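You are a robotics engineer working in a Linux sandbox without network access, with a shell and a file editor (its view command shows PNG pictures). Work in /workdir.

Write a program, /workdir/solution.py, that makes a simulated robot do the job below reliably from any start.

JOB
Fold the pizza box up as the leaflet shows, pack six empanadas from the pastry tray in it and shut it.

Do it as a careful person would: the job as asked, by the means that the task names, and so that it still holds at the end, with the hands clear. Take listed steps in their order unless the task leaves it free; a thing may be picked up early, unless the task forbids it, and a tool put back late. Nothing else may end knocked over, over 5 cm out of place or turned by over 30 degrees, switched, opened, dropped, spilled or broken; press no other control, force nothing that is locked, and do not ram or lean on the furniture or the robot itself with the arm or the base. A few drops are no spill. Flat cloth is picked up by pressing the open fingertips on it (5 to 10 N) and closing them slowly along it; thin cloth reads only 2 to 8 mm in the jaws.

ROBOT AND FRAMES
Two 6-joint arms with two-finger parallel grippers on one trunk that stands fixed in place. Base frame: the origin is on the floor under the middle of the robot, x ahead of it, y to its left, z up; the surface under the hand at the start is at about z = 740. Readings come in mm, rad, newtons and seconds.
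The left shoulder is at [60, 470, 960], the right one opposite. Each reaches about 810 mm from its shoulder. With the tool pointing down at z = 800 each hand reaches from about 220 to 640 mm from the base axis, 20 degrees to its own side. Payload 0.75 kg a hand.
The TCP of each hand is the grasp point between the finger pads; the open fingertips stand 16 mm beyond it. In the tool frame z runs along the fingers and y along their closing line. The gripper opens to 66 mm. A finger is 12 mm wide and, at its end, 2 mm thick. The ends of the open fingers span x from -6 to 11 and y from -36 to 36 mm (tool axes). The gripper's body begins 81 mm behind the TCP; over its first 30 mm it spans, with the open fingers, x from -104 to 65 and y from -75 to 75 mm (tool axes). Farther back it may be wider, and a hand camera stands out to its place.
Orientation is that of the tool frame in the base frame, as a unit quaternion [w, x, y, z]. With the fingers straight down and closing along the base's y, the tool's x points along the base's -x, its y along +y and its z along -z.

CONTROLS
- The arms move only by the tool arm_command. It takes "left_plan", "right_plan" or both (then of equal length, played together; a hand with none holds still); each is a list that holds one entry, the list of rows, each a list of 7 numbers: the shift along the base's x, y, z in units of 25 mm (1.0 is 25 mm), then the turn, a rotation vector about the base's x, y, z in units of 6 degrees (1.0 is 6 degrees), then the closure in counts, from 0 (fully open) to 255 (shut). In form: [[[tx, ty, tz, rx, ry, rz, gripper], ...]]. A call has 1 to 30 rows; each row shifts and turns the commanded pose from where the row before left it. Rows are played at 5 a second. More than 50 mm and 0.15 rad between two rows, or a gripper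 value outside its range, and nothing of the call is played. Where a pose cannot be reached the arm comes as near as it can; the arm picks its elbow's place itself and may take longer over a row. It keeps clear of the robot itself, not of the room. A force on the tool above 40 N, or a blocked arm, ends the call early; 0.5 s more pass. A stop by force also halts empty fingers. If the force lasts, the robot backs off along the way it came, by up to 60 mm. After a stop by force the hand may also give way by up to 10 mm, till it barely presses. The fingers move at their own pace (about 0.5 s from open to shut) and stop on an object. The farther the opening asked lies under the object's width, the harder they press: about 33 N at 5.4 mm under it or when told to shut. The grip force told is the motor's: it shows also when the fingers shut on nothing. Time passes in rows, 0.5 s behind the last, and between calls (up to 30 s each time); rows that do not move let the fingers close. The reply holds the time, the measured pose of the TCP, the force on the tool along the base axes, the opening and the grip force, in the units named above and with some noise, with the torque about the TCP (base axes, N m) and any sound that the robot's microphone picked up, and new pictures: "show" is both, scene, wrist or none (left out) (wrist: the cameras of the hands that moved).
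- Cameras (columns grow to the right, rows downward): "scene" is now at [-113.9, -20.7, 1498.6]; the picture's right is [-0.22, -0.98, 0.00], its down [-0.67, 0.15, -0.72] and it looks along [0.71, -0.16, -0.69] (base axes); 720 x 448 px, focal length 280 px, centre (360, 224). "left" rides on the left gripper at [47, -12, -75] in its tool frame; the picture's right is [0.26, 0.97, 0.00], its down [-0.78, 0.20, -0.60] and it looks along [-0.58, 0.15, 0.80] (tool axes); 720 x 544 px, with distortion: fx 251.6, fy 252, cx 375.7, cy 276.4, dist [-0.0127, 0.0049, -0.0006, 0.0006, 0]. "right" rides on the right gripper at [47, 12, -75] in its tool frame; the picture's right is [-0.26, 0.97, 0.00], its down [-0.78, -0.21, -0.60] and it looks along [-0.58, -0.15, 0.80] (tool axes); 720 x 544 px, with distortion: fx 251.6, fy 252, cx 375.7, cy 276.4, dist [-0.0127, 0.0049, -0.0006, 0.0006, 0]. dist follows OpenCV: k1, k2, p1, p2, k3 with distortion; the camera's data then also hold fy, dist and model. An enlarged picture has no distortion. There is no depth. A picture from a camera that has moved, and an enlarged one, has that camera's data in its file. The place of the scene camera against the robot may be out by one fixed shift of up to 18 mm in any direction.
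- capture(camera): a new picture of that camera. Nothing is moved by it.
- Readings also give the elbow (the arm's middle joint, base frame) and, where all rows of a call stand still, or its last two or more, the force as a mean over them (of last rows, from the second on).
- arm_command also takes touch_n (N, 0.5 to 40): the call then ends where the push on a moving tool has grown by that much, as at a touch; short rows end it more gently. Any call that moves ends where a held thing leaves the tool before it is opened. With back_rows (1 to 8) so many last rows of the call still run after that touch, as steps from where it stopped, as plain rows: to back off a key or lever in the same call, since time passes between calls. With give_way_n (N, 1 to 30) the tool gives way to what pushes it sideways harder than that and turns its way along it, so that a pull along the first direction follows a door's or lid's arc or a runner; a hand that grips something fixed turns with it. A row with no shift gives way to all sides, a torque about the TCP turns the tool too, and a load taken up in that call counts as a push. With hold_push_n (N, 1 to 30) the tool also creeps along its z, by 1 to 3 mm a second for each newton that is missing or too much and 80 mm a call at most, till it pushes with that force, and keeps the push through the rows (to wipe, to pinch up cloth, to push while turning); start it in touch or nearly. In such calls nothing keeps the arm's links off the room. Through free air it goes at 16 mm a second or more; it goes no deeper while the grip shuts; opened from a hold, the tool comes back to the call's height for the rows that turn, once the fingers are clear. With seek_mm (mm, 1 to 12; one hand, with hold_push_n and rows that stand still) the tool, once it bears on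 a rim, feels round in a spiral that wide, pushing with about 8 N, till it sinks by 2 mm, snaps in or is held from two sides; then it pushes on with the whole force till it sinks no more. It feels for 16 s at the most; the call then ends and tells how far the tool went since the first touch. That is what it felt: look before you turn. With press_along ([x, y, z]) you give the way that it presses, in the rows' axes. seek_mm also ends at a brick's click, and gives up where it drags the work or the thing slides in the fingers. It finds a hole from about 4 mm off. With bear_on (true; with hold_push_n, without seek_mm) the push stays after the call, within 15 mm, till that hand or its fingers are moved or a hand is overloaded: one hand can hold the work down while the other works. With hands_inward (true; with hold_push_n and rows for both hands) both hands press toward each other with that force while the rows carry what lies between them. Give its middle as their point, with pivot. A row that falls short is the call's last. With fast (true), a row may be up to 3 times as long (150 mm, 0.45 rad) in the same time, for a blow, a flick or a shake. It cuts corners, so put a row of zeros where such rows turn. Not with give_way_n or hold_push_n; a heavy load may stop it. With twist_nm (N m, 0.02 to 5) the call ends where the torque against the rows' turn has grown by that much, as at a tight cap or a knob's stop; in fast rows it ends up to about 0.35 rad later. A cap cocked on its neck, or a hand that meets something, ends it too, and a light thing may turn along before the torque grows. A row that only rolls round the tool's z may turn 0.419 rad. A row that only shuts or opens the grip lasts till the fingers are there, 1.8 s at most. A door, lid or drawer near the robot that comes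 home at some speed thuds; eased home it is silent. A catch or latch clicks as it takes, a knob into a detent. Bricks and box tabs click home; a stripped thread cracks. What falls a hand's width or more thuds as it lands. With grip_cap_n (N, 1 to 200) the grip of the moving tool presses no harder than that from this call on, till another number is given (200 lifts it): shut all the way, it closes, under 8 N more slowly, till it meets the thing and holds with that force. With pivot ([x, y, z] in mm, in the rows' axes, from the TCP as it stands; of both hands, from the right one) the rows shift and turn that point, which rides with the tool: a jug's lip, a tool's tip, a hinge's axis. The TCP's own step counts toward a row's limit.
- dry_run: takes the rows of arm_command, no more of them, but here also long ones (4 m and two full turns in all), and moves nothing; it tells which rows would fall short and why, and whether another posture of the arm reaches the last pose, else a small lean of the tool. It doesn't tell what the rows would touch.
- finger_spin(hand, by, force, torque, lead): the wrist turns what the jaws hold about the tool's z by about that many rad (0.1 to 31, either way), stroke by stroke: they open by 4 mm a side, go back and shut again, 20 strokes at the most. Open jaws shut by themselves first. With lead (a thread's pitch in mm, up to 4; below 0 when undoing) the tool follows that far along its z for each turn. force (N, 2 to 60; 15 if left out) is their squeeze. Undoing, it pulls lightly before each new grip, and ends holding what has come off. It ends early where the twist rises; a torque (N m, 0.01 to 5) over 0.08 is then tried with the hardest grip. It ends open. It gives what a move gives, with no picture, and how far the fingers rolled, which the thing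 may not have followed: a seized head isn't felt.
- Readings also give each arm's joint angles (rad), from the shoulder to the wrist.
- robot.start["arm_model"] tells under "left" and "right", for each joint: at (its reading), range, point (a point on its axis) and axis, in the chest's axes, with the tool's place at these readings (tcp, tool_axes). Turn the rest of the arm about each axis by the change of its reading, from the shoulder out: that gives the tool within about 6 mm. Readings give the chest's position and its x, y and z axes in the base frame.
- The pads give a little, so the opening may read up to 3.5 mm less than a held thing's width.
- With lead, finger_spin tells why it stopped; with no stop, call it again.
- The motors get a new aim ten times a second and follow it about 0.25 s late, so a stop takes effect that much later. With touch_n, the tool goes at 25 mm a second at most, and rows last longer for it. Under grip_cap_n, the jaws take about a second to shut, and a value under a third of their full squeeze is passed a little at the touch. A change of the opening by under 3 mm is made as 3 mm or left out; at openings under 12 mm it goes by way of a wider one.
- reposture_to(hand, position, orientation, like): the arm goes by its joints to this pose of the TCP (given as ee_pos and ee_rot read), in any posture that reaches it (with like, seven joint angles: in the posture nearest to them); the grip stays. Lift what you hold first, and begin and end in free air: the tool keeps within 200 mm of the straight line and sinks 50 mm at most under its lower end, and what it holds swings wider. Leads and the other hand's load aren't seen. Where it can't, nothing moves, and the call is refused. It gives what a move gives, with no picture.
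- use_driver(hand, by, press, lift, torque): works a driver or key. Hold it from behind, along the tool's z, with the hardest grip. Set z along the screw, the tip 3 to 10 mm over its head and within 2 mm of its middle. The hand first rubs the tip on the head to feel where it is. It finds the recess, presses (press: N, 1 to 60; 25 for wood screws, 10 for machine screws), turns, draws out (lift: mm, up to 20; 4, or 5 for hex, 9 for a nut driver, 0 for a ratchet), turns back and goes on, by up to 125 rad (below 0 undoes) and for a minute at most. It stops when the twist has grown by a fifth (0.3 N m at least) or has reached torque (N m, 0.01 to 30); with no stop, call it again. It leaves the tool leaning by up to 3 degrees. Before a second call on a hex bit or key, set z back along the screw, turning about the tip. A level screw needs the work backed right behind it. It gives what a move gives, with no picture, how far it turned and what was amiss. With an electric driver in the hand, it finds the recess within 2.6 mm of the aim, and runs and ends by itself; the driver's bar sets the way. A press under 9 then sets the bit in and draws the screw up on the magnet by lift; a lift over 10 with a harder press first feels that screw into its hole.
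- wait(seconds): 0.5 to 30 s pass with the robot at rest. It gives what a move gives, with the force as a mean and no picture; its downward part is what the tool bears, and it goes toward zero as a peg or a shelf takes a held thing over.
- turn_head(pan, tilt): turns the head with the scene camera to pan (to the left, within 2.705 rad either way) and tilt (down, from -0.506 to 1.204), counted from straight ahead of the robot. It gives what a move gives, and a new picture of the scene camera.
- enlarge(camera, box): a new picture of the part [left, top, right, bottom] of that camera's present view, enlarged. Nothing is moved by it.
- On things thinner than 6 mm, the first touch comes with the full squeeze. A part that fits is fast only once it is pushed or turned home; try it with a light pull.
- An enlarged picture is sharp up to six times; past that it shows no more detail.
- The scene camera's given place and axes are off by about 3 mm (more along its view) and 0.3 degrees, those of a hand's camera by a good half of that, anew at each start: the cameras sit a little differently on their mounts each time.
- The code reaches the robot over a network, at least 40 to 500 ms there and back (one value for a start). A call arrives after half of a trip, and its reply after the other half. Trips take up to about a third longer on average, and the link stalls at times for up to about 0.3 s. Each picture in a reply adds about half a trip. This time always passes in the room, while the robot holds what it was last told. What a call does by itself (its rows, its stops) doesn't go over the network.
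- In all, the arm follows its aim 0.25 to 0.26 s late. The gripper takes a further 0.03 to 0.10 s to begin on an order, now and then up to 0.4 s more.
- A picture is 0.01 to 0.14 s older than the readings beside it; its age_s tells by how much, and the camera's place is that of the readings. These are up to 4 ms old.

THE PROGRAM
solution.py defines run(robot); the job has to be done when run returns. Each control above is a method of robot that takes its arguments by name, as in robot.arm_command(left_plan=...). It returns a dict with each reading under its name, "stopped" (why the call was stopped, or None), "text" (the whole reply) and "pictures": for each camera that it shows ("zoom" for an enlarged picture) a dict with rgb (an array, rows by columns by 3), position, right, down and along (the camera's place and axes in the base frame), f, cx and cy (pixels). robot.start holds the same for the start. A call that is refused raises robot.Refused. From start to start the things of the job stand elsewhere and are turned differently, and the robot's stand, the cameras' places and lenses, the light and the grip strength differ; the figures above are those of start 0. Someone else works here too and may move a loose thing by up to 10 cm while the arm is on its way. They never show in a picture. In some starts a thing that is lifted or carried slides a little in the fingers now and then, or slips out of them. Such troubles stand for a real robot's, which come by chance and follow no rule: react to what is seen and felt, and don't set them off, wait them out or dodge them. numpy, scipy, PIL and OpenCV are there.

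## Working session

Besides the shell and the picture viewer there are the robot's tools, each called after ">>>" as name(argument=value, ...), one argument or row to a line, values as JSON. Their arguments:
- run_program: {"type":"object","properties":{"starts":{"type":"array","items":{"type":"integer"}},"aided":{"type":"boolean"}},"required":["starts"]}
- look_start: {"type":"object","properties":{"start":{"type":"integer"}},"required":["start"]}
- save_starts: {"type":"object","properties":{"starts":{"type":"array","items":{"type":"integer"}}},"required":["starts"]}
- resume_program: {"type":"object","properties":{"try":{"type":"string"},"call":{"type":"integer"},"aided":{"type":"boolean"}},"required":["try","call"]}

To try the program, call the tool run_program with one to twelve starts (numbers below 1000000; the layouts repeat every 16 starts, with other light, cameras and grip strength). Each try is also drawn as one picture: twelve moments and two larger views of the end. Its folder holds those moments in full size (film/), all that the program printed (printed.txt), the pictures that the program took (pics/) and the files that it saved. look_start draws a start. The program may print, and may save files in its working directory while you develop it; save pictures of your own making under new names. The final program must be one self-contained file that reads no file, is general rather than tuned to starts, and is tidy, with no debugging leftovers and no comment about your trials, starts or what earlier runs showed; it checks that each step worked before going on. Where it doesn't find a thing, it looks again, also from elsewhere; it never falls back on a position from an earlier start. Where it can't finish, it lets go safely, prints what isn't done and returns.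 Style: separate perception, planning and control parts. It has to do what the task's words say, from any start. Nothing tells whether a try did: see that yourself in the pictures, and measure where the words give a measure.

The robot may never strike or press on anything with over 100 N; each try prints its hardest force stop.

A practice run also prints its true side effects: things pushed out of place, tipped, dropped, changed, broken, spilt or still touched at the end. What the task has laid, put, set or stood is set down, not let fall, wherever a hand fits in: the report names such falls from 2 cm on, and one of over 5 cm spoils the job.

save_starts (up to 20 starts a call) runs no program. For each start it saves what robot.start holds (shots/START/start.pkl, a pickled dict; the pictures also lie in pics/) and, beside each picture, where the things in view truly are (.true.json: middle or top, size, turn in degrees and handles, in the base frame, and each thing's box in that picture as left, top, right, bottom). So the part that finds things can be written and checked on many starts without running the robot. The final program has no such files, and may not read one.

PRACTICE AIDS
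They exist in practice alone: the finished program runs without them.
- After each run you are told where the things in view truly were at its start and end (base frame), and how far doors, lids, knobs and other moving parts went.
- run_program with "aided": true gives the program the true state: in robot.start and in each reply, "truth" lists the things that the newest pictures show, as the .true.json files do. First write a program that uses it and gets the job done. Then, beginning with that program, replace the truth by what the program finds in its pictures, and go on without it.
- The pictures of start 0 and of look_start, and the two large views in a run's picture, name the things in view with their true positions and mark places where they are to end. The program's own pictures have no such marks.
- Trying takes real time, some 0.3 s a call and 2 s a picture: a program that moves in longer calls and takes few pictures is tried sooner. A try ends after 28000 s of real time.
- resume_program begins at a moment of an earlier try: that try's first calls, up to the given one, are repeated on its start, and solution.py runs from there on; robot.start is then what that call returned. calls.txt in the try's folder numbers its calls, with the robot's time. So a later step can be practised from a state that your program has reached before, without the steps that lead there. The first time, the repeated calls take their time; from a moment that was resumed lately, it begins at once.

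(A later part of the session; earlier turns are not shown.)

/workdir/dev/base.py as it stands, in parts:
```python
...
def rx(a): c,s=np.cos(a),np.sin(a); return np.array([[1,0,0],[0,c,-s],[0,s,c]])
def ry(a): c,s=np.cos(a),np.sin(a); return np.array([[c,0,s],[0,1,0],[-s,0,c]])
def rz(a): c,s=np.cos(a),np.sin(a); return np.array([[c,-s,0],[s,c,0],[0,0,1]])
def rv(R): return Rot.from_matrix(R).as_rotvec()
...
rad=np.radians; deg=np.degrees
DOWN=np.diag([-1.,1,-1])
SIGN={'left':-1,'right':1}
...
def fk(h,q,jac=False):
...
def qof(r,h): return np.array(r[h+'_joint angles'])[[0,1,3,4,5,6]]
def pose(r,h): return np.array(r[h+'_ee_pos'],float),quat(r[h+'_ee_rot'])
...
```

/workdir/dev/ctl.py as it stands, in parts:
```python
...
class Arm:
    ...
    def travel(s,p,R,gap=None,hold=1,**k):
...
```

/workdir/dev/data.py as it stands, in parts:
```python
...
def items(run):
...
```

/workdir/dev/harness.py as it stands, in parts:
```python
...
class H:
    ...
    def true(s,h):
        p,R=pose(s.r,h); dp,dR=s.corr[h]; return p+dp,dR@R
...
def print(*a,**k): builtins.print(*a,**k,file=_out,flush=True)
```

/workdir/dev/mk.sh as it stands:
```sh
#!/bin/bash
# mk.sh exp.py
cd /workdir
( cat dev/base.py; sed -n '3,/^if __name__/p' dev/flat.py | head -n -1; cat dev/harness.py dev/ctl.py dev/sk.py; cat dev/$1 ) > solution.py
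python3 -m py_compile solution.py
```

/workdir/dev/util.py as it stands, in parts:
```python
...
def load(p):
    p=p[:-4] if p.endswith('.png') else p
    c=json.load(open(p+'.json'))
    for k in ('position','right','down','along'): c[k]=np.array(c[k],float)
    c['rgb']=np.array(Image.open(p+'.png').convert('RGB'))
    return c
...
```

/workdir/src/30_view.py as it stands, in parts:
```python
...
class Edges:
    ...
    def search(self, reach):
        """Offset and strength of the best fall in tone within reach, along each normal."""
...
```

View /workdir/v/s.png

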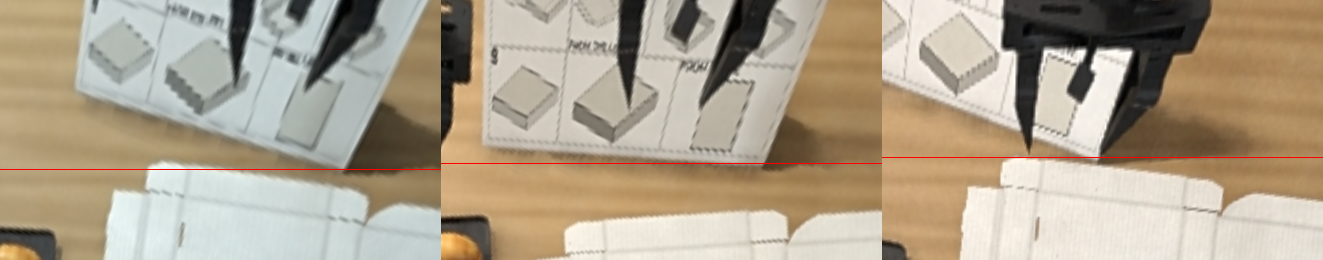

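```bash
cd /workdir; grep -l dry_run dev/e*.py; for f in $(grep -l dry_run runs/*/calls.txt); do d=$(dirname $f); echo $d; head -c 1500 $d/out.txt 2>/dev/null || head -c 1500 $d/printed.txt; done; cat $(grep -l dry_run dev/e*.py | tail -1); python3 - <<'E'
import pickle,glob,collections,re
C=collections.Counter(); S=collections.Counter()
for f in glob.glob('/workdir/runs/*/log.pkl'):
    for it in pickle.load(open(f,'rb')):
        r=it[2] if len(it)==4 else it[1]
        if not isinstance(r,dict) or 'text' not in r: continue
        if r.get('stopped'): S[re.sub(r'[-\d.]+','#',r['stopped'])]+=1
        for l in r['text'].split('\n'):
            if not re.match(r'(left|right)_|chest|head|time_s',l): C[re.sub(r'[-\d.]+','#',l)[:200]]+=1
for k,v in S.most_common(12): print('STOP',v,k)
for k,v in C.most_common(25): print(v,k)
E
```

```text
dev/e7.py
runs/004_start0
every row is in reach
calib [-0.98 -5.17 -0.47] [-0.43  2.89  0.51] 189 0.19
hover A [-116.78   -5.04   86.58] B [-182.66   -5.84   87.7 ] gap 65.9 0.1 F [1.65 0.11 2.1 ]  box[445.0, -273.0, 741.0],-159.0,t0
calib [ 0.14 -6.19 -0.54] [-0.77  2.84  0.36] 182 0.28
hover A [-111.41   -4.06   37.51] B [-177.27   -3.65   35.43] gap 65.9 0.0 F [1.72 0.3  2.8 ]  box[445.0, -273.0, 741.0],-159.0,t0
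z20 A [-111.96   -2.45   28.11] B [-177.83   -2.04   26.03] gap 65.9 0.1 F [ 1.71 -0.02  2.  ]  box[445.0, -273.0, 741.0],-159.0,t0
z10 A [-112.9    -2.09   18.31] B [-178.76   -1.68   16.23] gap 65.9 0.1 F [ 1.47 -0.36  2.2 ]  box[445.0, -273.0, 741.0],-159.0,t0
z5 A [-113.02   -2.14   12.91] B [-178.89   -1.73   10.83] gap 65.9 0.0 F [ 1.49 -0.04  2.8 ]  box[445.0, -273.0, 741.0],-159.0,t0
z0 A [-113.67   -1.44    7.11] B [-179.54   -1.1     5.22] gap 65.9 0.0 F [0.94 0.49 2.2 ]  box[445.0, -273.0, 741.0],-159.0,t0
z-5 A [-113.48   -1.33    3.3 ] B [-179.05   -0.81    1.23] gap 65.6 0.0 F [-2.28 -0.62 10.6 ]  box[445.0, -273.0, 741.0],-159.0,t0
z-10 A [-112.68   -1.47    3.14] B [-177.44   -0.89    0.8 ] gap 64.8 0.1 F [-8.31 -0.95 23.1 ]  box[446.0, -273.0, 741.0],-159.0,t0
z-15 A [-109.59   -0.8     3.15] B [-175.41   -0.38    0.01] gap 65.9 0.1 F [-6.07 -0.43 36.9 ]  box[448.0, -272.0, 742.0],-159.0,t0
calib [-7.94  1.45  9.2 ] [-2.9  -5.02  0.67] 96 0.48
pressed A [-112.92    8.47   16.88] B [-177.95    7.83    6.24] gap 65.9 0.1 F [-6.07 -0.43 36.9 ]  box[448.0, -272.0, 742.0],-159.runs/015_start1
{'stopped': None, 'text': "right hand would fall short: row 18, 19, 20, 21, 22, 23, 24, 25 (row 18: the arm would meet the robot's body; short by 4.0 mm and 0.0 rad; no clear posture reaches the last pose from here)", 'right hand would fall short': "row 18, 19, 20, 21, 22, 23, 24, 25 (row 18: the arm would meet the robot's body; short by 4.0 mm and 0.0 rad; no clear posture reaches the last pose from here)", 'pictures': {}}
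def run(robot):
    S=H(robot); h='right'; A=Arm(S,h,PAR[1,h])
    A.travel(np.array([450,-300,850.]),DOWN)
    p0,R0=A.cmd; out=[]
    def dry(pts):
        rows=[];p,R=p0,R0
        for q,Q in pts:
            rows.append([*map(float,(q-p)/25),*map(float,deg(rv(Q@R.T))/6),0]); p,R=q,Q
        return robot.dry_run(right_plan=[rows])
    first=True
    for y in (-150,-300,-450,-600):
      for z in (756,850):
        for yaw,tilt in ((0,0),(90,0),(-90,0),(90,-20),(90,-40),(90,20),(0,-30),(0,30)):
            R=ry(rad(tilt))@rz(rad(yaw))@DOWN
            xs=np.arange(440,140,-12.)
            r=dry([(np.array([x,y,z],float),R) for x in xs])
            if first: print({k:v for k,v in r.items()}); first=False
            out.append((y,z,yaw,tilt,xs,r['text']))
    pickle.dump(out,open('dry.pkl','wb'))
STOP 23 stopped in row # (right hand): the held thing left the tool; the commanded pose is now the measured one
STOP 21 stopped in row # (right hand): the force on the tool passed its limit at # N (the readings are from after the stop); the commanded pose is now the measured one
STOP 1 stopped in row # (left hand): the arm was blocked (hand on something outside); the commanded pose is now the measured one
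1776 right joints allow a turn about the tool's z of: [#, #]
575 stops so far: #, the hardest at # N
518 taken
77 left joints allow a turn about the tool's z of: [#, #]
23 stopped in row # (right hand): the held thing left the tool; the commanded pose is now the measured one
21 stopped in row # (right hand): the force on the tool passed its limit at # N (the readings are from after the stop); the commanded pose is now the measured one
14 right hand out of reach, approached as far as the arm can: row # (row #: the arm would meet the robot's body; short by # mm and # rad)
7 stops so far: #
6 # times; it has an f, cx and cy of its own
5 left hand out of reach, approached as far as the arm can: row # (row #: joint # at its end (# is at the shoulder); short by # mm and # rad)
2 right hand out of reach, approached as far as the arm can: row # (row #: the arm can't take that pose from this posture; short by # mm and # rad)
1 heard: click, click
1 right hand out of reach, approached as far as the arm can: row # (row #: joint # at its end (# is at the shoulder); short by # mm and # rad)
1 stopped in row # (left hand): the arm was blocked (hand on something outside); the commanded pose is now the measured one
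```

```bash
cd /workdir; tail -n 16 runs/042_start3/out.txt | cut -c1-230; echo; cat runs/044_start3/out.txt | sed 's/lbe=[0-9]* //;s/lfe=[0-9]* //;s/rbe=[0-9]* //;s/rfe=[0-9]* //' | cut -c1-200; echo; cat runs/045_start3/out.txt | sed 's/lbe=[0-9]* //;s/lfe=[0-9]* //;s/rbe=[0-9]* //;s/rfe=[0-9]* //'| cut -c1-200; python3 - <<'E'
import sys,pickle; sys.path.insert(0,'/workdir/dev')
from base import *
for i in range(0,16,3):
    st=pickle.load(open(f'/workdir/shots/{i}/start.pkl','rb'))
    print(i,[ (fk(h,qof(st,h))[0]-pose(st,h)[0]).round(1) for h in SIGN],st['chest position'],st['head pan, tilt'])
E
```

```text
((92, 64, 0), array([32., 66.])) R 150.1,3.5 150.1,3.5 X74 F1,20 n18 L 49.7,82.5 33.4,68.2 X-81 F5,8 n0 fw=87 iw=9 lbe=84 lfe=99 ls=81 rs=83 wt=64 box 389,-279,741 y0 t0
((92, 78, 0), array([37., 58.])) R 150.1,3.5 150.1,3.5 X74 F1,21 n18 L 42.6,63.6 37.5,59.0 X-78 F-5,8 n0 fw=88 iw=12 lbe=84 lfe=102 ls=85 rs=86 wt=74 box 389,-279,741 y0 t0
((91, 90, 0), array([38., 52.])) R 150.1,3.5 150.1,3.5 X74 F1,21 n18 L 41.1,51.8 35.9,47.0 X-78 F-4,8 n0 fw=86 iw=12 lbe=84 lfe=93 ls=91 rbe=84 rs=90 wt=94 box 389,-279,741 y0 t0
((91, 92, 15), array([37., 42.])) R 150.2,3.5 150.2,3.5 X74 F1,17 n18 L 39.9,48.5 35.4,44.3 X-77 F2,18 n0 fw=86 iw=16 lbe=84 lfe=91 ls=91 rbe=84 rs=90 wt=94 box 389,-279,741 y0 t0
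CKPT held t 533.9 calls 35
over R 40.4,85.7 -8.8,78.7 X77 F-4,0 n0 L 39.9,48.2 35.8,44.3 X-78 F-0,17 n0 fw=86 iw=15 lbe=84 ls=91 rbe=84 rs=90 wt=95 box 389,-279,741 y0 t0
R R 37.2,47.3 -12.3,43.1 X74 F1,2 n0 L 40.1,48.0 36.1,44.1 X-78 F-5,16 n0 fw=87 iw=13 lbe=84 ls=91 rbe=84 rs=90 wt=96 box 389,-279,742 y0 t0
R R 33.1,44.7 -3.3,44.7 X74 F3,9 n1 L 40.2,47.7 36.4,44.0 X-77 F-6,15 n0 fw=87 iw=12 lbe=84 ls=91 rbe=84 rs=90 wt=97 box 389,-279,742 y0 t0
R R 31.8,44.2 -4.2,44.2 X75 F-11,22 n9 L 39.9,47.5 35.7,43.5 X-77 F-2,17 n0 bw=-1 fw=87 iw=11 lbe=84 ls=91 rbe=84 rs=90 wt=98 box 390,-279,743 y1 t1
STOP  the arm was blocked (hand on something outsiL off R 24.6,42.1 -9.9,42.6 X75 F-3,3 n6 L -18.3,45.0 -25.8,39.7 X-77 F10,2 n2 fw=88 iw=23 lbe=84 ls=91 rbe=84 rs=90 wt=98 box 356,-242,743 y-21 t1
R R 22.0,42.5 -9.4,43.0 X76 F-7,2 n12 L -17.6,44.6 -24.8,39.4 X-77 F9,1 n1 fw=88 iw=25 lbe=84 ls=91 rbe=84 rs=90 wt=98 box 358,-243,744 y-20 t1
R R 18.7,42.8 -11.7,43.3 X79 F-10,6 n21 L -18.8,44.8 -26.3,39.4 X-74 F8,0 n2 fw=88 iw=25 lbe=84 ls=91 rbe=84 rs=90 wt=98 box 361,-241,744 y-20 t1
R R 16.7,42.7 -13.2,43.2 X81 F-11,5 n20 L -19.3,44.8 -26.8,39.4 X-72 F11,1 n2 fw=88 iw=25 lbe=84 ls=91 rbe=84 rs=90 wt=98 box 363,-240,744 y-19 t1
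R R 15.7,43.1 -14.0,43.6 X80 F-9,4 n19 L -19.1,44.6 -26.6,39.3 X-73 F10,2 n2 fw=88 iw=25 lbe=84 ls=91 rbe=84 rs=90 wt=98 box 363,-240,743 y-19 t1
up R 24.4,130.2 -41.6,132.1 X79 F0,-4 n0 L -15.9,46.9 -22.5,42.2 X-76 F5,3 n0 fw=89 iw=18 lbe=84 ls=90 rbe=84 rs=90 wt=93 box 365,-240,741 y-17 t0
CKPT lock t 559.6 calls 57

R R 35.4,27.3 -9.5,27.2 X75 F-2,8 n0 fw=88 iw=35 ls=91 rs=90 wt=97 box 393,-276,741 y1 t0
STOP  the held thing left the tool; the commanded B R 33.2,19.8 -3.2,19.9 X75 F2,2 n7 fw=88 iw=45 ls=91 rs=90 wt=97 box 391,-278,741 y0 t0
L off R 33.3,19.9 -3.2,20.0 X75 F-1,2 n0 fw=88 iw=48 ls=91 rs=90 wt=97 box 389,-279,741 y-1 t0
R R 29.1,17.8 -0.5,17.8 X75 F1,6 n2 fw=88 iw=53 ls=91 rs=90 wt=97 box 389,-279,741 y-1 t0
STOP  the held thing left the tool; the commanded R R 25.5,15.7 -1.3,15.7 X76 F-0,3 n2 fw=89 iw=58 ls=91 rs=90 wt=97 box 391,-279,741 y-1 t0
R R 23.1,15.8 -0.1,15.8 X77 F-5,12 n5 fw=89 iw=62 ls=91 rs=90 wt=97 box 391,-280,741 y0 t0
R R 23.1,15.8 -0.1,15.8 X77 F-6,12 n5 fw=89 iw=62 ls=91 rs=90 wt=97 box 391,-280,741 y0 t0
shut R 22.1,15.9 -0.1,15.9 X77 F-2,4 n20 fw=89 iw=65 ls=91 rs=90 wt=95 box 391,-280,741 y0 t0
wait R 21.4,15.7 0.0,15.8 X76 F-1,5 n19 fw=89 iw=69 ls=90 rs=90 wt=92 box 391,-280,741 y0 t0
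-8 R 14.1,17.9 -2.3,15.7 X77 F-4,1 n21 fw=89 iw=88 ls=90 rs=90 wt=80 box 393,-279,742 y1 t0
-16 R 10.8,19.4 -3.4,15.6 X77 F-6,4 n17 bw=-3 fw=89 iw=96 ls=90 rs=90 wt=75 box 395,-280,753 y2 t6
-8 R 11.9,18.0 -2.3,16.1 X78 F3,3 n16 fw=89 iw=96 ls=90 rs=90 wt=75 box 396,-279,742 y2 t0
0 R 12.0,17.4 -2.4,17.5 X78 F4,3 n17 fw=89 iw=97 ls=90 rs=90 wt=74 box 396,-279,741 y2 t0
-10 R 10.0,18.8 -2.6,16.7 X78 F-2,4 n23 bw=-2 fw=89 iw=101 ls=90 rs=90 wt=72 box 396,-280,745 y2 t2
-20 R 7.9,20.7 -3.8,16.7 X78 F-6,2 n23 bw=-3 fw=89 iw=102 ls=90 rs=90 wt=71 box 399,-281,763 y3 t11
0 R 10.7,17.0 -1.5,17.1 X78 F3,3 n23 fw=89 iw=103 ls=90 rs=90 wt=71 box 398,-281,741 y3 t0
up R 36.1,109.2 -29.9,110.0 X82 F-1,-4 n0 fw=89 iw=103 ls=90 rs=90 wt=71 box 398,-281,741 y3 t0
CKPT lock t 580.0 calls 39

in R 19.8,5.8 -10.1,5.8 X29 F2,3 n0 fw=89 iw=103 ls=90 rs=90 wt=71 box 398,-281,741 y3 t0
shut R 8.8,5.4 0.6,5.4 X29 F1,5 n23 fw=90 iw=109 ls=90 rs=90 wt=71 box 397,-283,742 y2 t0
wait R 8.8,5.4 0.6,5.4 X29 F1,4 n23 fw=90 iw=109 ls=90 rs=90 wt=71 box 397,-283,742 y2 t0
-8 R 8.5,6.3 0.2,5.2 X29 F-4,3 n23 bw=-3 fw=90 iw=109 ls=90 rs=90 wt=71 box 398,-283,755 y2 t7
0 R 8.5,5.5 0.3,5.5 X30 F5,-0 n23 fw=90 iw=107 ls=90 rs=90 wt=73 box 399,-283,742 y2 t0
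-8 R 8.7,6.5 0.4,5.3 X30 F-4,3 n23 bw=-3 fw=90 iw=107 ls=90 rs=90 wt=73 box 398,-283,755 y2 t7
0 R 9.3,5.5 1.1,5.5 X30 F3,-1 n23 fw=90 iw=105 ls=90 rs=90 wt=75 box 398,-284,742 y2 t0
up R 20.9,82.2 -9.3,82.3 X33 F0,-3 n0 fw=90 iw=103 ls=90 rs=90 wt=76 box 398,-283,742 y2 t0
8 R 7.9,52.6 7.9,52.6 X28 F-1,12 n17 fw=90 iw=97 ls=89 rs=90 wt=82 box 398,-283,742 y2 t0
14 R 8.0,52.3 8.0,52.3 X28 F-3,16 n17 fw=90 iw=97 ls=89 rs=90 wt=82 box 398,-283,742 y2 t0
20 R 8.1,51.9 8.1,51.9 X28 F0,18 n16 fw=90 iw=94 ls=89 rs=90 wt=86 box 398,-283,742 y2 t0
26 R 8.8,50.7 8.8,50.7 X28 F-1,26 n17 fw=90 iw=87 ls=90 rs=90 wt=93 box 398,-283,742 y2 t0
up R 2.6,110.3 -63.4,110.1 X28 F-0,-2 n0 fw=89 iw=86 ls=90 rs=90 wt=93 box 399,-268,742 y3 t0
CKPT lock t 613.4 calls 33
0 [array([0.4, 0.4, 0.5]), array([-0. , -0.2,  0.4])] [0.1, -0.1, 960.1] [-0.218, 0.763]
3 [array([-0.1,  0.4,  0.5]), array([-0.1, -0.3,  0.2])] [-0.0, -0.1, 960.2] [-0.187, 0.838]
6 [array([0.3, 0.2, 0.1]), array([ 0.1, -0.1,  0.4])] [-0.2, 0.0, 959.9] [-0.414, 0.833]
9 [array([ 0.2, -0.1, -0. ]), array([-0.2,  0.1, -0.8])] [-0.0, 0.0, 959.9] [-0.417, 0.843]
12 [array([0.4, 0.6, 0.5]), array([ 0.1, -0.1,  0.2])] [-0.0, 0.2, 960.1] [0.063, 0.939]
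15 [array([ 0. , -0.3,  0.5]), array([-0.5,  0.1, -0.1])] [-0.0, -0.1, 960.0] [-0.033, 1.098]
```

```bash
cd /workdir; for r in 036 046; do cat runs/${r}_start3/out.txt | grep -v '^(\|^R \|^under\|^drag' | sed 's/ q5 [-0-9]* / /g; s/F \[/[/g; s/\.[0-9]\b//g; s/  */ /g' | cut -c1-215 | head -24; echo; done; grep -l "lid flap" runs/05*/out.txt runs/04[7-9]*/out.txt
```

```text
cal 6 [ 0.71 0. -0.01 -4.21 0.09 -3.68 -0.76 6.85 0.09 0.06 -0.14 0 0.02 1.98 0.72 -2.06] rms 0.61
--- left side
 land 1,1 F11 a=12 shut A 8,-1 r -2 g 58 n 4 [-11. 19.] | again A 6,-1 r -2 g 55 n 5 [ 4. 17.] | aim 55 roll A 9,0 r 44 g 47 n 0 [-6. 16.] ls=5 | SET 5 shift [5. 1.]
 land -1,-0 F4 a=13 shut A 9,-0 r -2 g 59 n 6 [-9. 19.] | again A 9,-0 r -2 g 59 n 11 [ 5. 18.] |STOP the held thing left the tool; the commanded aim 62 roll A 9,0 r 44 g 49 n 0 [2. 7.] ls=24 | SET 24 shift [11. 3.]
 land 1,-0 F12 a=17 shut A 18,-0 r -1 g 62 n 11 [-1. 20.] |STOP the held thing left the tool; the commanded aim 87 roll A 17,1 r 44 g 43 n 0 [0. 6.] ls=84 | SET 43 shift [8. 2.]
 land -0,-0 F10 a=25 shut A 24,-0 r -0 g 57 n 2 [-5. 23.] ls=45 | aim 135 roll A 26,1 r 45 g 16 n 3 [-8. 19.] ls=135 lfe=-2 lbe=-2 | SET 75 shift [5. 2.]
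 land 2,0 F8 land -0,-0 F12 a=42 shut A 42,-0 r -1 g 54 n 2 [-0. 23.] ls=75 lfe=-0 lbe=-1 | aim 144 roll A 38,1 r 44 g 23 n 5 [-8. 17.] ls=141 lfe=-13 lbe=-13 | SET 85 shift [2. 2.]
--- right side
 land -3,1 F27 land 0,0 F21 a=12 shut A 10,-0 r -2 g 60 n 11 [-9. 33.] ls=84 | aim 59 roll A 11,0 r 45 g 53 n 7 [-11. 24.] rs=59 | SET 29 shift [1. 1.]
 land 1,-0 F22 a=19 shut A 17,-0 r -0 g 60 n 9 [-1. 23.] rs=23 | aim 96 roll A 16,1 r 45 g 43 n 10 [-11. 28.] rs=88 | SET 46 shift [2. 1.]
 land 0,0 F13 a=28 shut A 23,-0 r -0 g 56 n 2 [ 0. 16.] rs=47 | again A 22,-0 r -1 g 53 n 4 [11. 14.] rs=50 |STOP the held thing left the tool; the commanded aim 135 roll A 17,0 r 46 g 14 n 1 [1. 8.] rs=133 rfe=-1 r
 land -1,-0 F14 a=42 shut A 39,-0 r -0 g 56 n 0 [-3. 20.] rs=70 | aim 144 roll A 38,0 r 45 g 23 n 5 [-11. 25.] rs=142 rfe=-17 rbe=-17 | SET 86 shift [2. 3.]
CKPT sides t 246 calls 118
--- right front ear
rfe=-0 rs=85 lfe=-7 rbe=-10 box[465, -338, 742],178,t0
rfe=135 rs=83 box[436, -369, 741],165,t0 [4, 4, 1]
rfe=79 box[437, -367, 742],164,t0
--- right back ear
rbe=-1 lbe=-7 box[440, -367, 742],164,t0
rbe=143 box[432, -359, 741],168,t0 [1, -2, 9]
rbe=84 box[431, -358, 742],168,t0
--- left back ear
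lbe=-1 box[411, -371, 741],179,t0
lbe=144 ls=81 box[419, -358, 741],175,t0 [-4, -1, 5]

--- left lid wing
 land -1,-1 F7 a=22 shut A 20,-0 r -2 g 59 n 9 [-1. 20.] lbe=84 wt=93 fw=89 iw=85 | aim 72 roll A 22,0 r 44 g 47 n 0 [-4. 21.] | SET 0 shift [ 0. -1.]
 land 0,0 F7 a=22 shut A 21,-0 r -2 g 58 n 6 [-8. 20.] | aim 72 roll A 22,-0 r 44 g 43 n 0 [-6. 18.] llw=1 | SET 1 shift [ 3. -1.]
 land 0,-0 F6 a=22 shut A 20,-0 r -2 g 59 n 9 [-7. 17.] |STOP the held thing left the tool; the commanded aim 73 roll A 22,1 r 44 g 43 n 0 [1. 0.] llw=28 | SET 28 shift [12. -3.]
 land 1,-0 F4 a=26 shut A 27,-0 r -1 g 58 n 5 [-6. 19.] | aim 135 roll A 28,0 r 44 g 16 n 3 [ 0. 20.] llw=134 | SET 74 shift [ 5. -1.]
 land 1,-0 F9 a=46 shut A 47,-0 r -1 g 56 n 1 [-0. 21.] llw=74 | aim 158 roll A 47,0 r 44 g 16 n 0 [-7. 12.] llw=159 | SET 95 shift [ 1. -2.]
CKPT w1 t 727 calls 55
--- right lid wing
 land -1,-0 F18 a=22 shut A 19,0 r -2 g 63 n 10 [-11. 25.] rbe=83 |STOP the held thing left the tool; the commanded aim 72 roll A 17,1 r 45 g 45 n 0 [-2. 5.] rlw=63 llw=95 | SET 34 shift [8. 0.]
 land -0,1 F21 a=28 shut A 19,-1 r -0 g 57 n 2 [-8. 26.] rlw=-0 | again A 12,-1 r 0 g 49 n 4 [-2. 26.] | aim 135 roll A 13,-0 r 45 g 10 n 0 [-8. 22.] rlw=12 | SET 12 shift [10. -2.]
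 land -0,-1 F9 a=22 shut A 21,-0 r -1 g 63 n 11 [-1. 18.] | aim 85 roll A 18,1 r 45 g 44 n 8 [-7. 23.] rlw=84 | SET 44 shift [ 1. -0.]
 land -3,0 F13 land -1,-0 F16 a=32 shut A 30,0 r -0 g 57 n 3 [-2. 18.] rlw=45 | aim 158 roll A 29,1 r 45 g 10 n 0 [-11. 22.] rlw=158 | SET 95 shift [ 5. -3.]
CKPT w2 t 806 calls 94
--- lid flap
 land 0,-0 F5 a=21 shut A 20,-0 r -2 g 61 n 11 [-6. 17.] rlw=95 | aim 71 roll A 20,0 r 44 g 45 n 0 [-2. 16.] | SET 0 shift [-3. 2.]
 land -1,-0 F8 a=21 shut A 18,-0 r -2 g 58 n 5 [-5. 20.] | aim 70 roll A 18,0 r 45 g 45 n 0 [-2. 18.] lf=21 | SET 21 shift [0. 1.]
 land -0,-0 F9 a=23 shut A 22,-0 r -0 g 58 n 6 [-3. 21.] | aim 135 roll A 22,1 r 45 g 20 n 0 [-5. 18.] lf=123 | SET 74 shift [ 3. -0.]
 land 1,0 F10 a=46 shut A 47,-0 r -0 g 56 n 1 [-1. 22.] lf=74 | aim 166 roll A 45,1 r 44 g 9 n 0 [-0. 16.] lf=167 | SET 100 shift [1. 4.]
fw=89 iw=86 llw=95 lf=101 rlw=96 wt=93 box 415,-324,742 y2 t0
CKPT flap t 889 calls 132

runs/051_start3/out.txt
```

```bash
cd /workdir; cat dev/e40.py; python3 - <<'E'
import pickle,re,glob,json
D=pickle.load(open('/workdir/runs/015_start1/dry.pkl','rb')); R={}
for y,z,yaw,tilt,xs,t in D:
    m=re.search(r'row (\d+)',t); R.setdefault((yaw,tilt,z),[]).append(int(xs[int(m.group(1))-2]) if m else None)
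for k,v in sorted(R.items()): print(k,v,end='; ')
L=pickle.load(open(sorted(glob.glob('/workdir/runs/05*/log.pkl'))[0],'rb'))
print([ [t for t in it[2].get('truth',[]) if t['name'] in('pizza box inside','pizza box')] for it in L if any(t['name']=='pizza box inside' for t in it[2].get('truth',[]))][-1])
E
grep -h "bw=" runs/051_start3/out.txt | cut -c1-200 | head -4; cut -c1-200 runs/052_start3/out.txt | head -12
```

```text
def run(robot):
    S,A,L=both(robot,'/workdir/runs/051_start3/ck_back.pkl'); rejoin_arm(A); rejoin_arm(L)
    L.travel(np.array([330,100,960.]),DOWN,0)
    A.travel(np.array([400,-400,1020.]),rz(rad(90))@DOWN,0)
    tip,on,Ltip,onflap,rep=lidtools(S,A,L)
    A.travel(*tip(-420,190)[:3]); A.go([tip(-400,90)],free=True); A.go([tip(-345,35)],free=True); rep('under')
    k0=(8,0); way=[]
    for k in ((30,8),(60,12),(90,12),(90,40),(90,68)):
        way+=[on(*(np.array(k0)+(np.array(k)-k0)*t)) for t in (.25,.5,.75,1)]; k0=k
    A.go(way,step=15); rep('down'); ck2(S,A,L,'ajar')
    th=now(S,'lid flap')
    L.travel(*onflap(22,th,off=50)[:3]); L.go([onflap(22,th,off=20)],free=True); L.go([onflap(22,th,off=8)],free=True); L.go([onflap(22,th,off=0)],show='both'); rep('L on')
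    p,R=A.goal; A.go([(p+[0,-30,50],R,0),tip(-150,140),tip(-135,40)]); A.go([tip(-122,40)],free=True); A.go([tip(-114,40)],free=True); rep('R back')
    for k in ((22,70,5),(21,80,6),(19,92,7),(16,104,8),(12,104,8),(8.5,102,8)):
        L.go([onflap(k[0],k[1],N=k[2])],step=4,show='wrist'); rep(k)
    L.go([onflap(8.5,102,off=0),onflap(8.5,102,off=12)],step=4); p,R=L.goal; L.go([(p+[0,60,60],R,0)]); rep('L off')
    A.go([tip(-135,40),tip(-140,130),on(90,72)]); A.go([on(90,80),on(90,90),on(90,90,N=10)],step=5,hold=3); rep('press')
    A.go([on(90,90),on(90,60)],show='both'); rep('off'); pause(S,30); rep('30 s'); pause(S,90); rep('120 s')
(-90, 0, 756) [260, 260, 260, 260]; (-90, 0, 850) [212, 212, 224, 212]; (0, -30, 756) [284, 284, 152, 272]; (0, -30, 850) [188, 188, 260, 200]; (0, 0, 756) [248, 248, 248, 248]; (0, 0, 850) [188, 188, 188, 188]; (0, 30, 756) [188, 188, 188, 188]; (0, 30, 850) [188, 188, 188, 188]; (90, -40, 756) [308, 308, 308, 152]; (90, -40, 850) [248, 248, 296, 152]; (90, -20, 756) [284, 284, 392, 380]; (90, -20, 850) [224, 224, 260, 224]; (90, 0, 756) [260, 260, 260, 260]; (90, 0, 850) [212, 212, 224, 212]; (90, 20, 756) [224, 224, 224, 224]; (90, 20, 850) [None, None, 212, None]; [{'name': 'pizza box', 'centre': [426.0, -211.0, 741.0], 'size': [253.0, 223.0, 3.0], 'yaw': -179.0, 'tilt': 0, 'foot_top_z': [740.0, 743.0]}, {'name': 'pizza box inside', 'top': [426.0, -213.0, 743.0], 'size': [226.0, 186.0], 'yaw': -179.0}]
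top R [-120. -157.  193.] F [-6. -6.  4.] g 3.1 L [-127.   40.   29.] F [ 3. -5. 12.] g 2.0 bw=60 fw=89 iw=86 llw=95 l=13 lf=59 rbe=88 rlw=95 rs=90 wt=93 box 426,-211,741 y1 t0
bw=20.8 llw=94.9 l=-1.4 lf=59.3 rbe=84.3 rlw=95.0 rs=89.5 box 426,-211,741
bw=21 fw=89 iw=86 l=-1 lf=59 rbe=84 rlw=95 rs=90 wt=93 box 426,-211,741 y1 t0
under [-346.   35.] [-1.  1.] [311. 203.] [ 5. -1.] bw=20.6 lbe=84.8 llw=94.9 l=-1.5 lf=59.3 rbe=81.9 rlw=95.0 box 426,-206,741
down [ 62. 123.] [-3.  2.] [311. 203.] [ 4. -1.] bw=90.5 llw=94.9 ls=89.5 l=67.9 lf=59.3 rlw=95.0 rs=89.4 box 426,-206,741
CKPT ajar t 1198.5 calls 10
L on [ 62. 123.] [-2.  1.] [109. 115.] [6. 2.] llw=94.9 l=68.1 lf=59.4 rlw=95.0 rs=89.4 box 426,-206,741
R back [-115.   40.] [-1. -4.] [108. 115.] [5. 2.] bw=90.4 llw=94.9 l=68.1 lf=59.6 rlw=95.0 rs=89.4 box 426,-206,741
(22, 70, 5) [-115.   40.] [-2. -3.] [106. 111.] [7. 3.] bw=90.3 ls=89.5 l=68.3 lf=69.8 rlw=95.0 rs=89.4 box 426,-206,741
(21, 80, 6) [-115.   40.] [-2. -4.] [103. 106.] [8. 2.] bw=90.1 ls=89.5 l=69.2 lf=79.2 rlw=95.0 rs=89.4 box 425,-206,741
(19, 92, 7) [-116.   40.] [-3. -4.] [98. 95.] [9. 3.] bw=88.3 ls=89.5 l=77.0 lf=85.5 rlw=95.0 rs=89.4 box 425,-206,741
(16, 104, 8) [-120.   39.] [-9. -4.] [97. 80.] [16.  4.] bw=86.7 l=84.4 lf=68.7 rlw=94.9 rs=89.4 box 427,-209,741
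(12, 104, 8) [-122.   39.] [-10.  -4.] [96. 70.] [11.  6.] bw=86.9 l=87.1 lf=57.0 rlw=94.7 rs=89.4 box 429,-211,741
(8.5, 102, 8) [-123.   39.] [-11.  -4.] [97. 65.] [12.  9.] bw=87.1 l=88.7 lf=46.0 rlw=94.7 rs=89.4 box 430,-212,741
L off [-116.   39.] [-1. -3.] [172. 116.] [-5. -2.] bw=79.4 ls=89.5 l=59.2 lf=49.7 rlw=94.7 rs=89.4 box 430,-200,741
```

```bash
cd /workdir; cat > dev/e43.py <<'E'
def run(robot):
    S=H(robot)
    for h,y in (('left',60),('left',170),('right',0)):
      A=Arm(S,h,np.zeros(13))
      for yaw in (90,-90):
        A.travel(np.array([400,y,900.]),rx(rad(25 if h=='right' else 0))@rz(rad(yaw))@DOWN); p0,R0=A.cmd
        def dry(pts):
            rows=[];p,R=p0,R0
            for q,Q in pts:
                rows.append([*map(float,(q-p)/25),*map(float,deg(rv(Q@R.T))/6),0]); p,R=q,Q
            return robot.dry_run(**{h+'_plan':[rows]})
        out=[]
        for lean in ((-35,-20,0,20,35) if h=='left' else (0,20,35)):
            o=[]
            for tilt in (0,8,16,24):
                R=ry(rad(tilt))@rx(rad(lean))@rz(rad(yaw))@DOWN; xs=np.arange(300,185,-4.)
                t=dry([(np.array([x,y,757.])-8*R[:,2],R) for x in xs])['text']
                import re; m=re.search(r'row (\d+)',t); o.append(int(xs[int(m.group(1))-2]) if m and int(m.group(1))>1 else t[:0] if m else 0)
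            out.append((lean,o))
        print(h,y,yaw,out)
      A.travel(np.array([350,y+(200 if h=='left' else -200),1000.]),DOWN) if y!=60 else None
E
bash dev/mk.sh e43.py; python3 - <<'E'
import glob,json
for i in (6,9,12,13,14,15,2):
    f=[f for f in glob.glob(f'/workdir/shots/{i}/*.true.json')+glob.glob(f'/workdir/shots/{i}/pics/*.true.json') if 'scene' in f][0]; L=json.load(open(f)); L=L if isinstance(L,list) else L['things']
    print(i,sorted((t['centre'][0],t['centre'][1],t['yaw']) for t in L if t['name']=='empanada')[:2])
E
```

```text
6 [(245.0, -3.0, -98.0), (256.0, 112.0, -91.0)]
9 [(242.0, 39.0, -96.0), (248.0, 155.0, -89.0)]
12 [(237.0, 54.0, -93.0), (237.0, 170.0, -86.0)]
13 [(252.0, 145.0, -83.0), (258.0, 29.0, -90.0)]
14 [(232.0, 114.0, -104.0), (255.0, 228.0, -97.0)]
15 [(264.0, 103.0, -100.0), (279.0, 218.0, -93.0)]
2 [(298.0, 124.0, 81.0), (321.0, 237.0, 75.0)]
```

>>> run_program(
  starts=[12],
  aided=true,
)

```text
start 12: the program ran to its end; ended at 53 s after 112 calls; force stops 0; side effects: none; picture: runs/056_start12/film.png
truly, at the start (base frame, mm): pizza box middle [320.0, -305.0, 741.0], turned -171.0 degrees; empanada middle [403.0, 53.0, 758.0], turned -94.0 degrees; pizza box inside top [320.0, -307.0, 743.0], turned -171.0 degrees; empanada middle [320.0, 170.0, 758.0], turned -92.0 degrees; empanada middle [237.0, 54.0, 758.0], turned -93.0 degrees; empanada middle [320.0, 54.0, 758.0], turned -87.0 degrees; empanada middle [237.0, 170.0, 758.0], turned -86.0 degrees; empanada middle [403.0, 169.0, 758.0], turned -88.0 degrees; pastry tray middle [321.0, 112.0, 746.0], turned -90.0 degrees; pizza box inner wall middle [289.0, -116.0, 741.0], turned to 0.0 degrees (shut 90.0, open 0.0); pizza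 box wall top middle [293.0, -143.0, 741.0], turned to -0.0 degrees (shut 90.0, open 0.0); pizza box front wall middle [298.0, -171.0, 741.0], turned to -0.0 degrees (shut 90.0, open 0.0); pizza box left front ear middle [446.0, -145.0, 741.0], turned to 0.0 degrees (shut 90.0, open 0.0); pizza box right side middle [171.0, -330.0, 741.0], turned to 0.0 degrees (shut 90.0, open 0.0); pizza box left side middle [469.0, -281.0, 741.0], turned to 0.0 degrees (shut 90.0, open 0.0)
truly, at the end (base frame, mm): pizza box middle [320.0, -305.0, 741.0], turned -171.0 degrees; empanada middle [403.0, 53.0, 758.0], turned -94.0 degrees; pizza box inside top [320.0, -307.0, 743.0], turned -171.0 degrees; empanada middle [320.0, 170.0, 758.0], turned -92.0 degrees; empanada middle [237.0, 54.0, 758.0], turned -93.0 degrees; empanada middle [320.0, 54.0, 758.0], turned -87.0 degrees; empanada middle [237.0, 170.0, 758.0], turned -86.0 degrees; empanada middle [403.0, 169.0, 758.0], turned -88.0 degrees; pizza box front wall middle [298.0, -171.0, 741.0], turned to -0.0 degrees (shut 90.0, open 0.0); pizza box wall top middle [293.0, -143.0, 741.0], turned to -0.0 degrees (shut 90.0, open 0.0); pizza box inner wall middle [289.0, -116.0, 741.0], turned to 0.0 degrees (shut 90.0, open 0.0); pizza box left front ear middle [446.0, -145.0, 741.0], turned to 0.0 degrees (shut 90.0, open 0.0); pizza box left side middle [469.0, -281.0, 741.0], turned to 0.0 degrees (shut 90.0, open 0.0); pizza box right side middle [171.0, -330.0, 741.0], turned to 0.0 degrees (shut 90.0, open 0.0); pizza box back wall middle [342.0, -440.0, 741.0], turned to -0.0 degrees (shut 90.0, open 0.0); pizza box left back ear middle [491.0, -415.0, 741.0], turned to 0.0 degrees (shut 90.0, open 0.0)
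truly, parts that move: pizza box inner wall turns from 90 (shut) to 0 (open) degrees: 0 at the start, 0 to 0 on the way, 0 at the end; pizza box wall top turns from 90 (shut) to 0 (open) degrees: -0 at the start, -0 to -0 on the way, -0 at the end; pizza box front wall turns from 90 (shut) to 0 (open) degrees: -0 at the start, -0 to -0 on the way, -0 at the end; pizza box left front ear turns from 90 (shut) to 0 (open) degrees: 0 at the start, 0 to 0 on the way, 0 at the end; pizza box right side turns from 90 (shut) to 0 (open) degrees: 0 at the start, 0 to 0 on the way, 0 at the end; pizza box left side turns from 90 (shut) to 0 (open) degrees: 0 at the start, 0 to 0 on the way, 0 at the end; pizza box back wall turns from 90 (shut) to 0 (open) degrees: -0 at the start, -0 to -0 on the way, -0 at the end; pizza box left back ear turns from 90 (shut) to 0 (open) degrees: 0 at the start, 0 to 0 on the way, 0 at the end
```

```bash
cd /workdir; cat runs/056_start12/out.txt
```

```text
left 60 90 [(-35, [252, 244, 232, 220]), (-20, [252, 240, 224, 216]), (0, [252, 228, 220, 212]), (20, [252, 240, 224, 216]), (35, [252, '', '', ''])]
left 60 -90 [(-35, [252, 244, 232, 220]), (-20, [252, 240, 224, 216]), (0, ['', 228, 220, '']), (20, ['', '', '', '']), (35, ['', '', '', ''])]
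left 170 90 [(-35, [252, 240, 232, 216]), (-20, [252, 240, 220, 212]), (0, [248, 224, 216, 208]), (20, [252, 240, 220, 212]), (35, [248, 240, 232, 216])]
left 170 -90 [(-35, [252, 240, 232, 220]), (-20, [252, 240, 220, 212]), (0, ['', 228, 220, 212]), (20, [252, 244, '', '']), (35, ['', '', '', ''])]
right 0 90 [(0, [252, 228, 220, 212]), (20, [252, 240, 224, 216]), (35, [252, 244, 232, 220])]
right 0 -90 [(0, [240, 228, 220, 212]), (20, [252, 240, 220, 216]), (35, [252, 244, 232, 220])]
```

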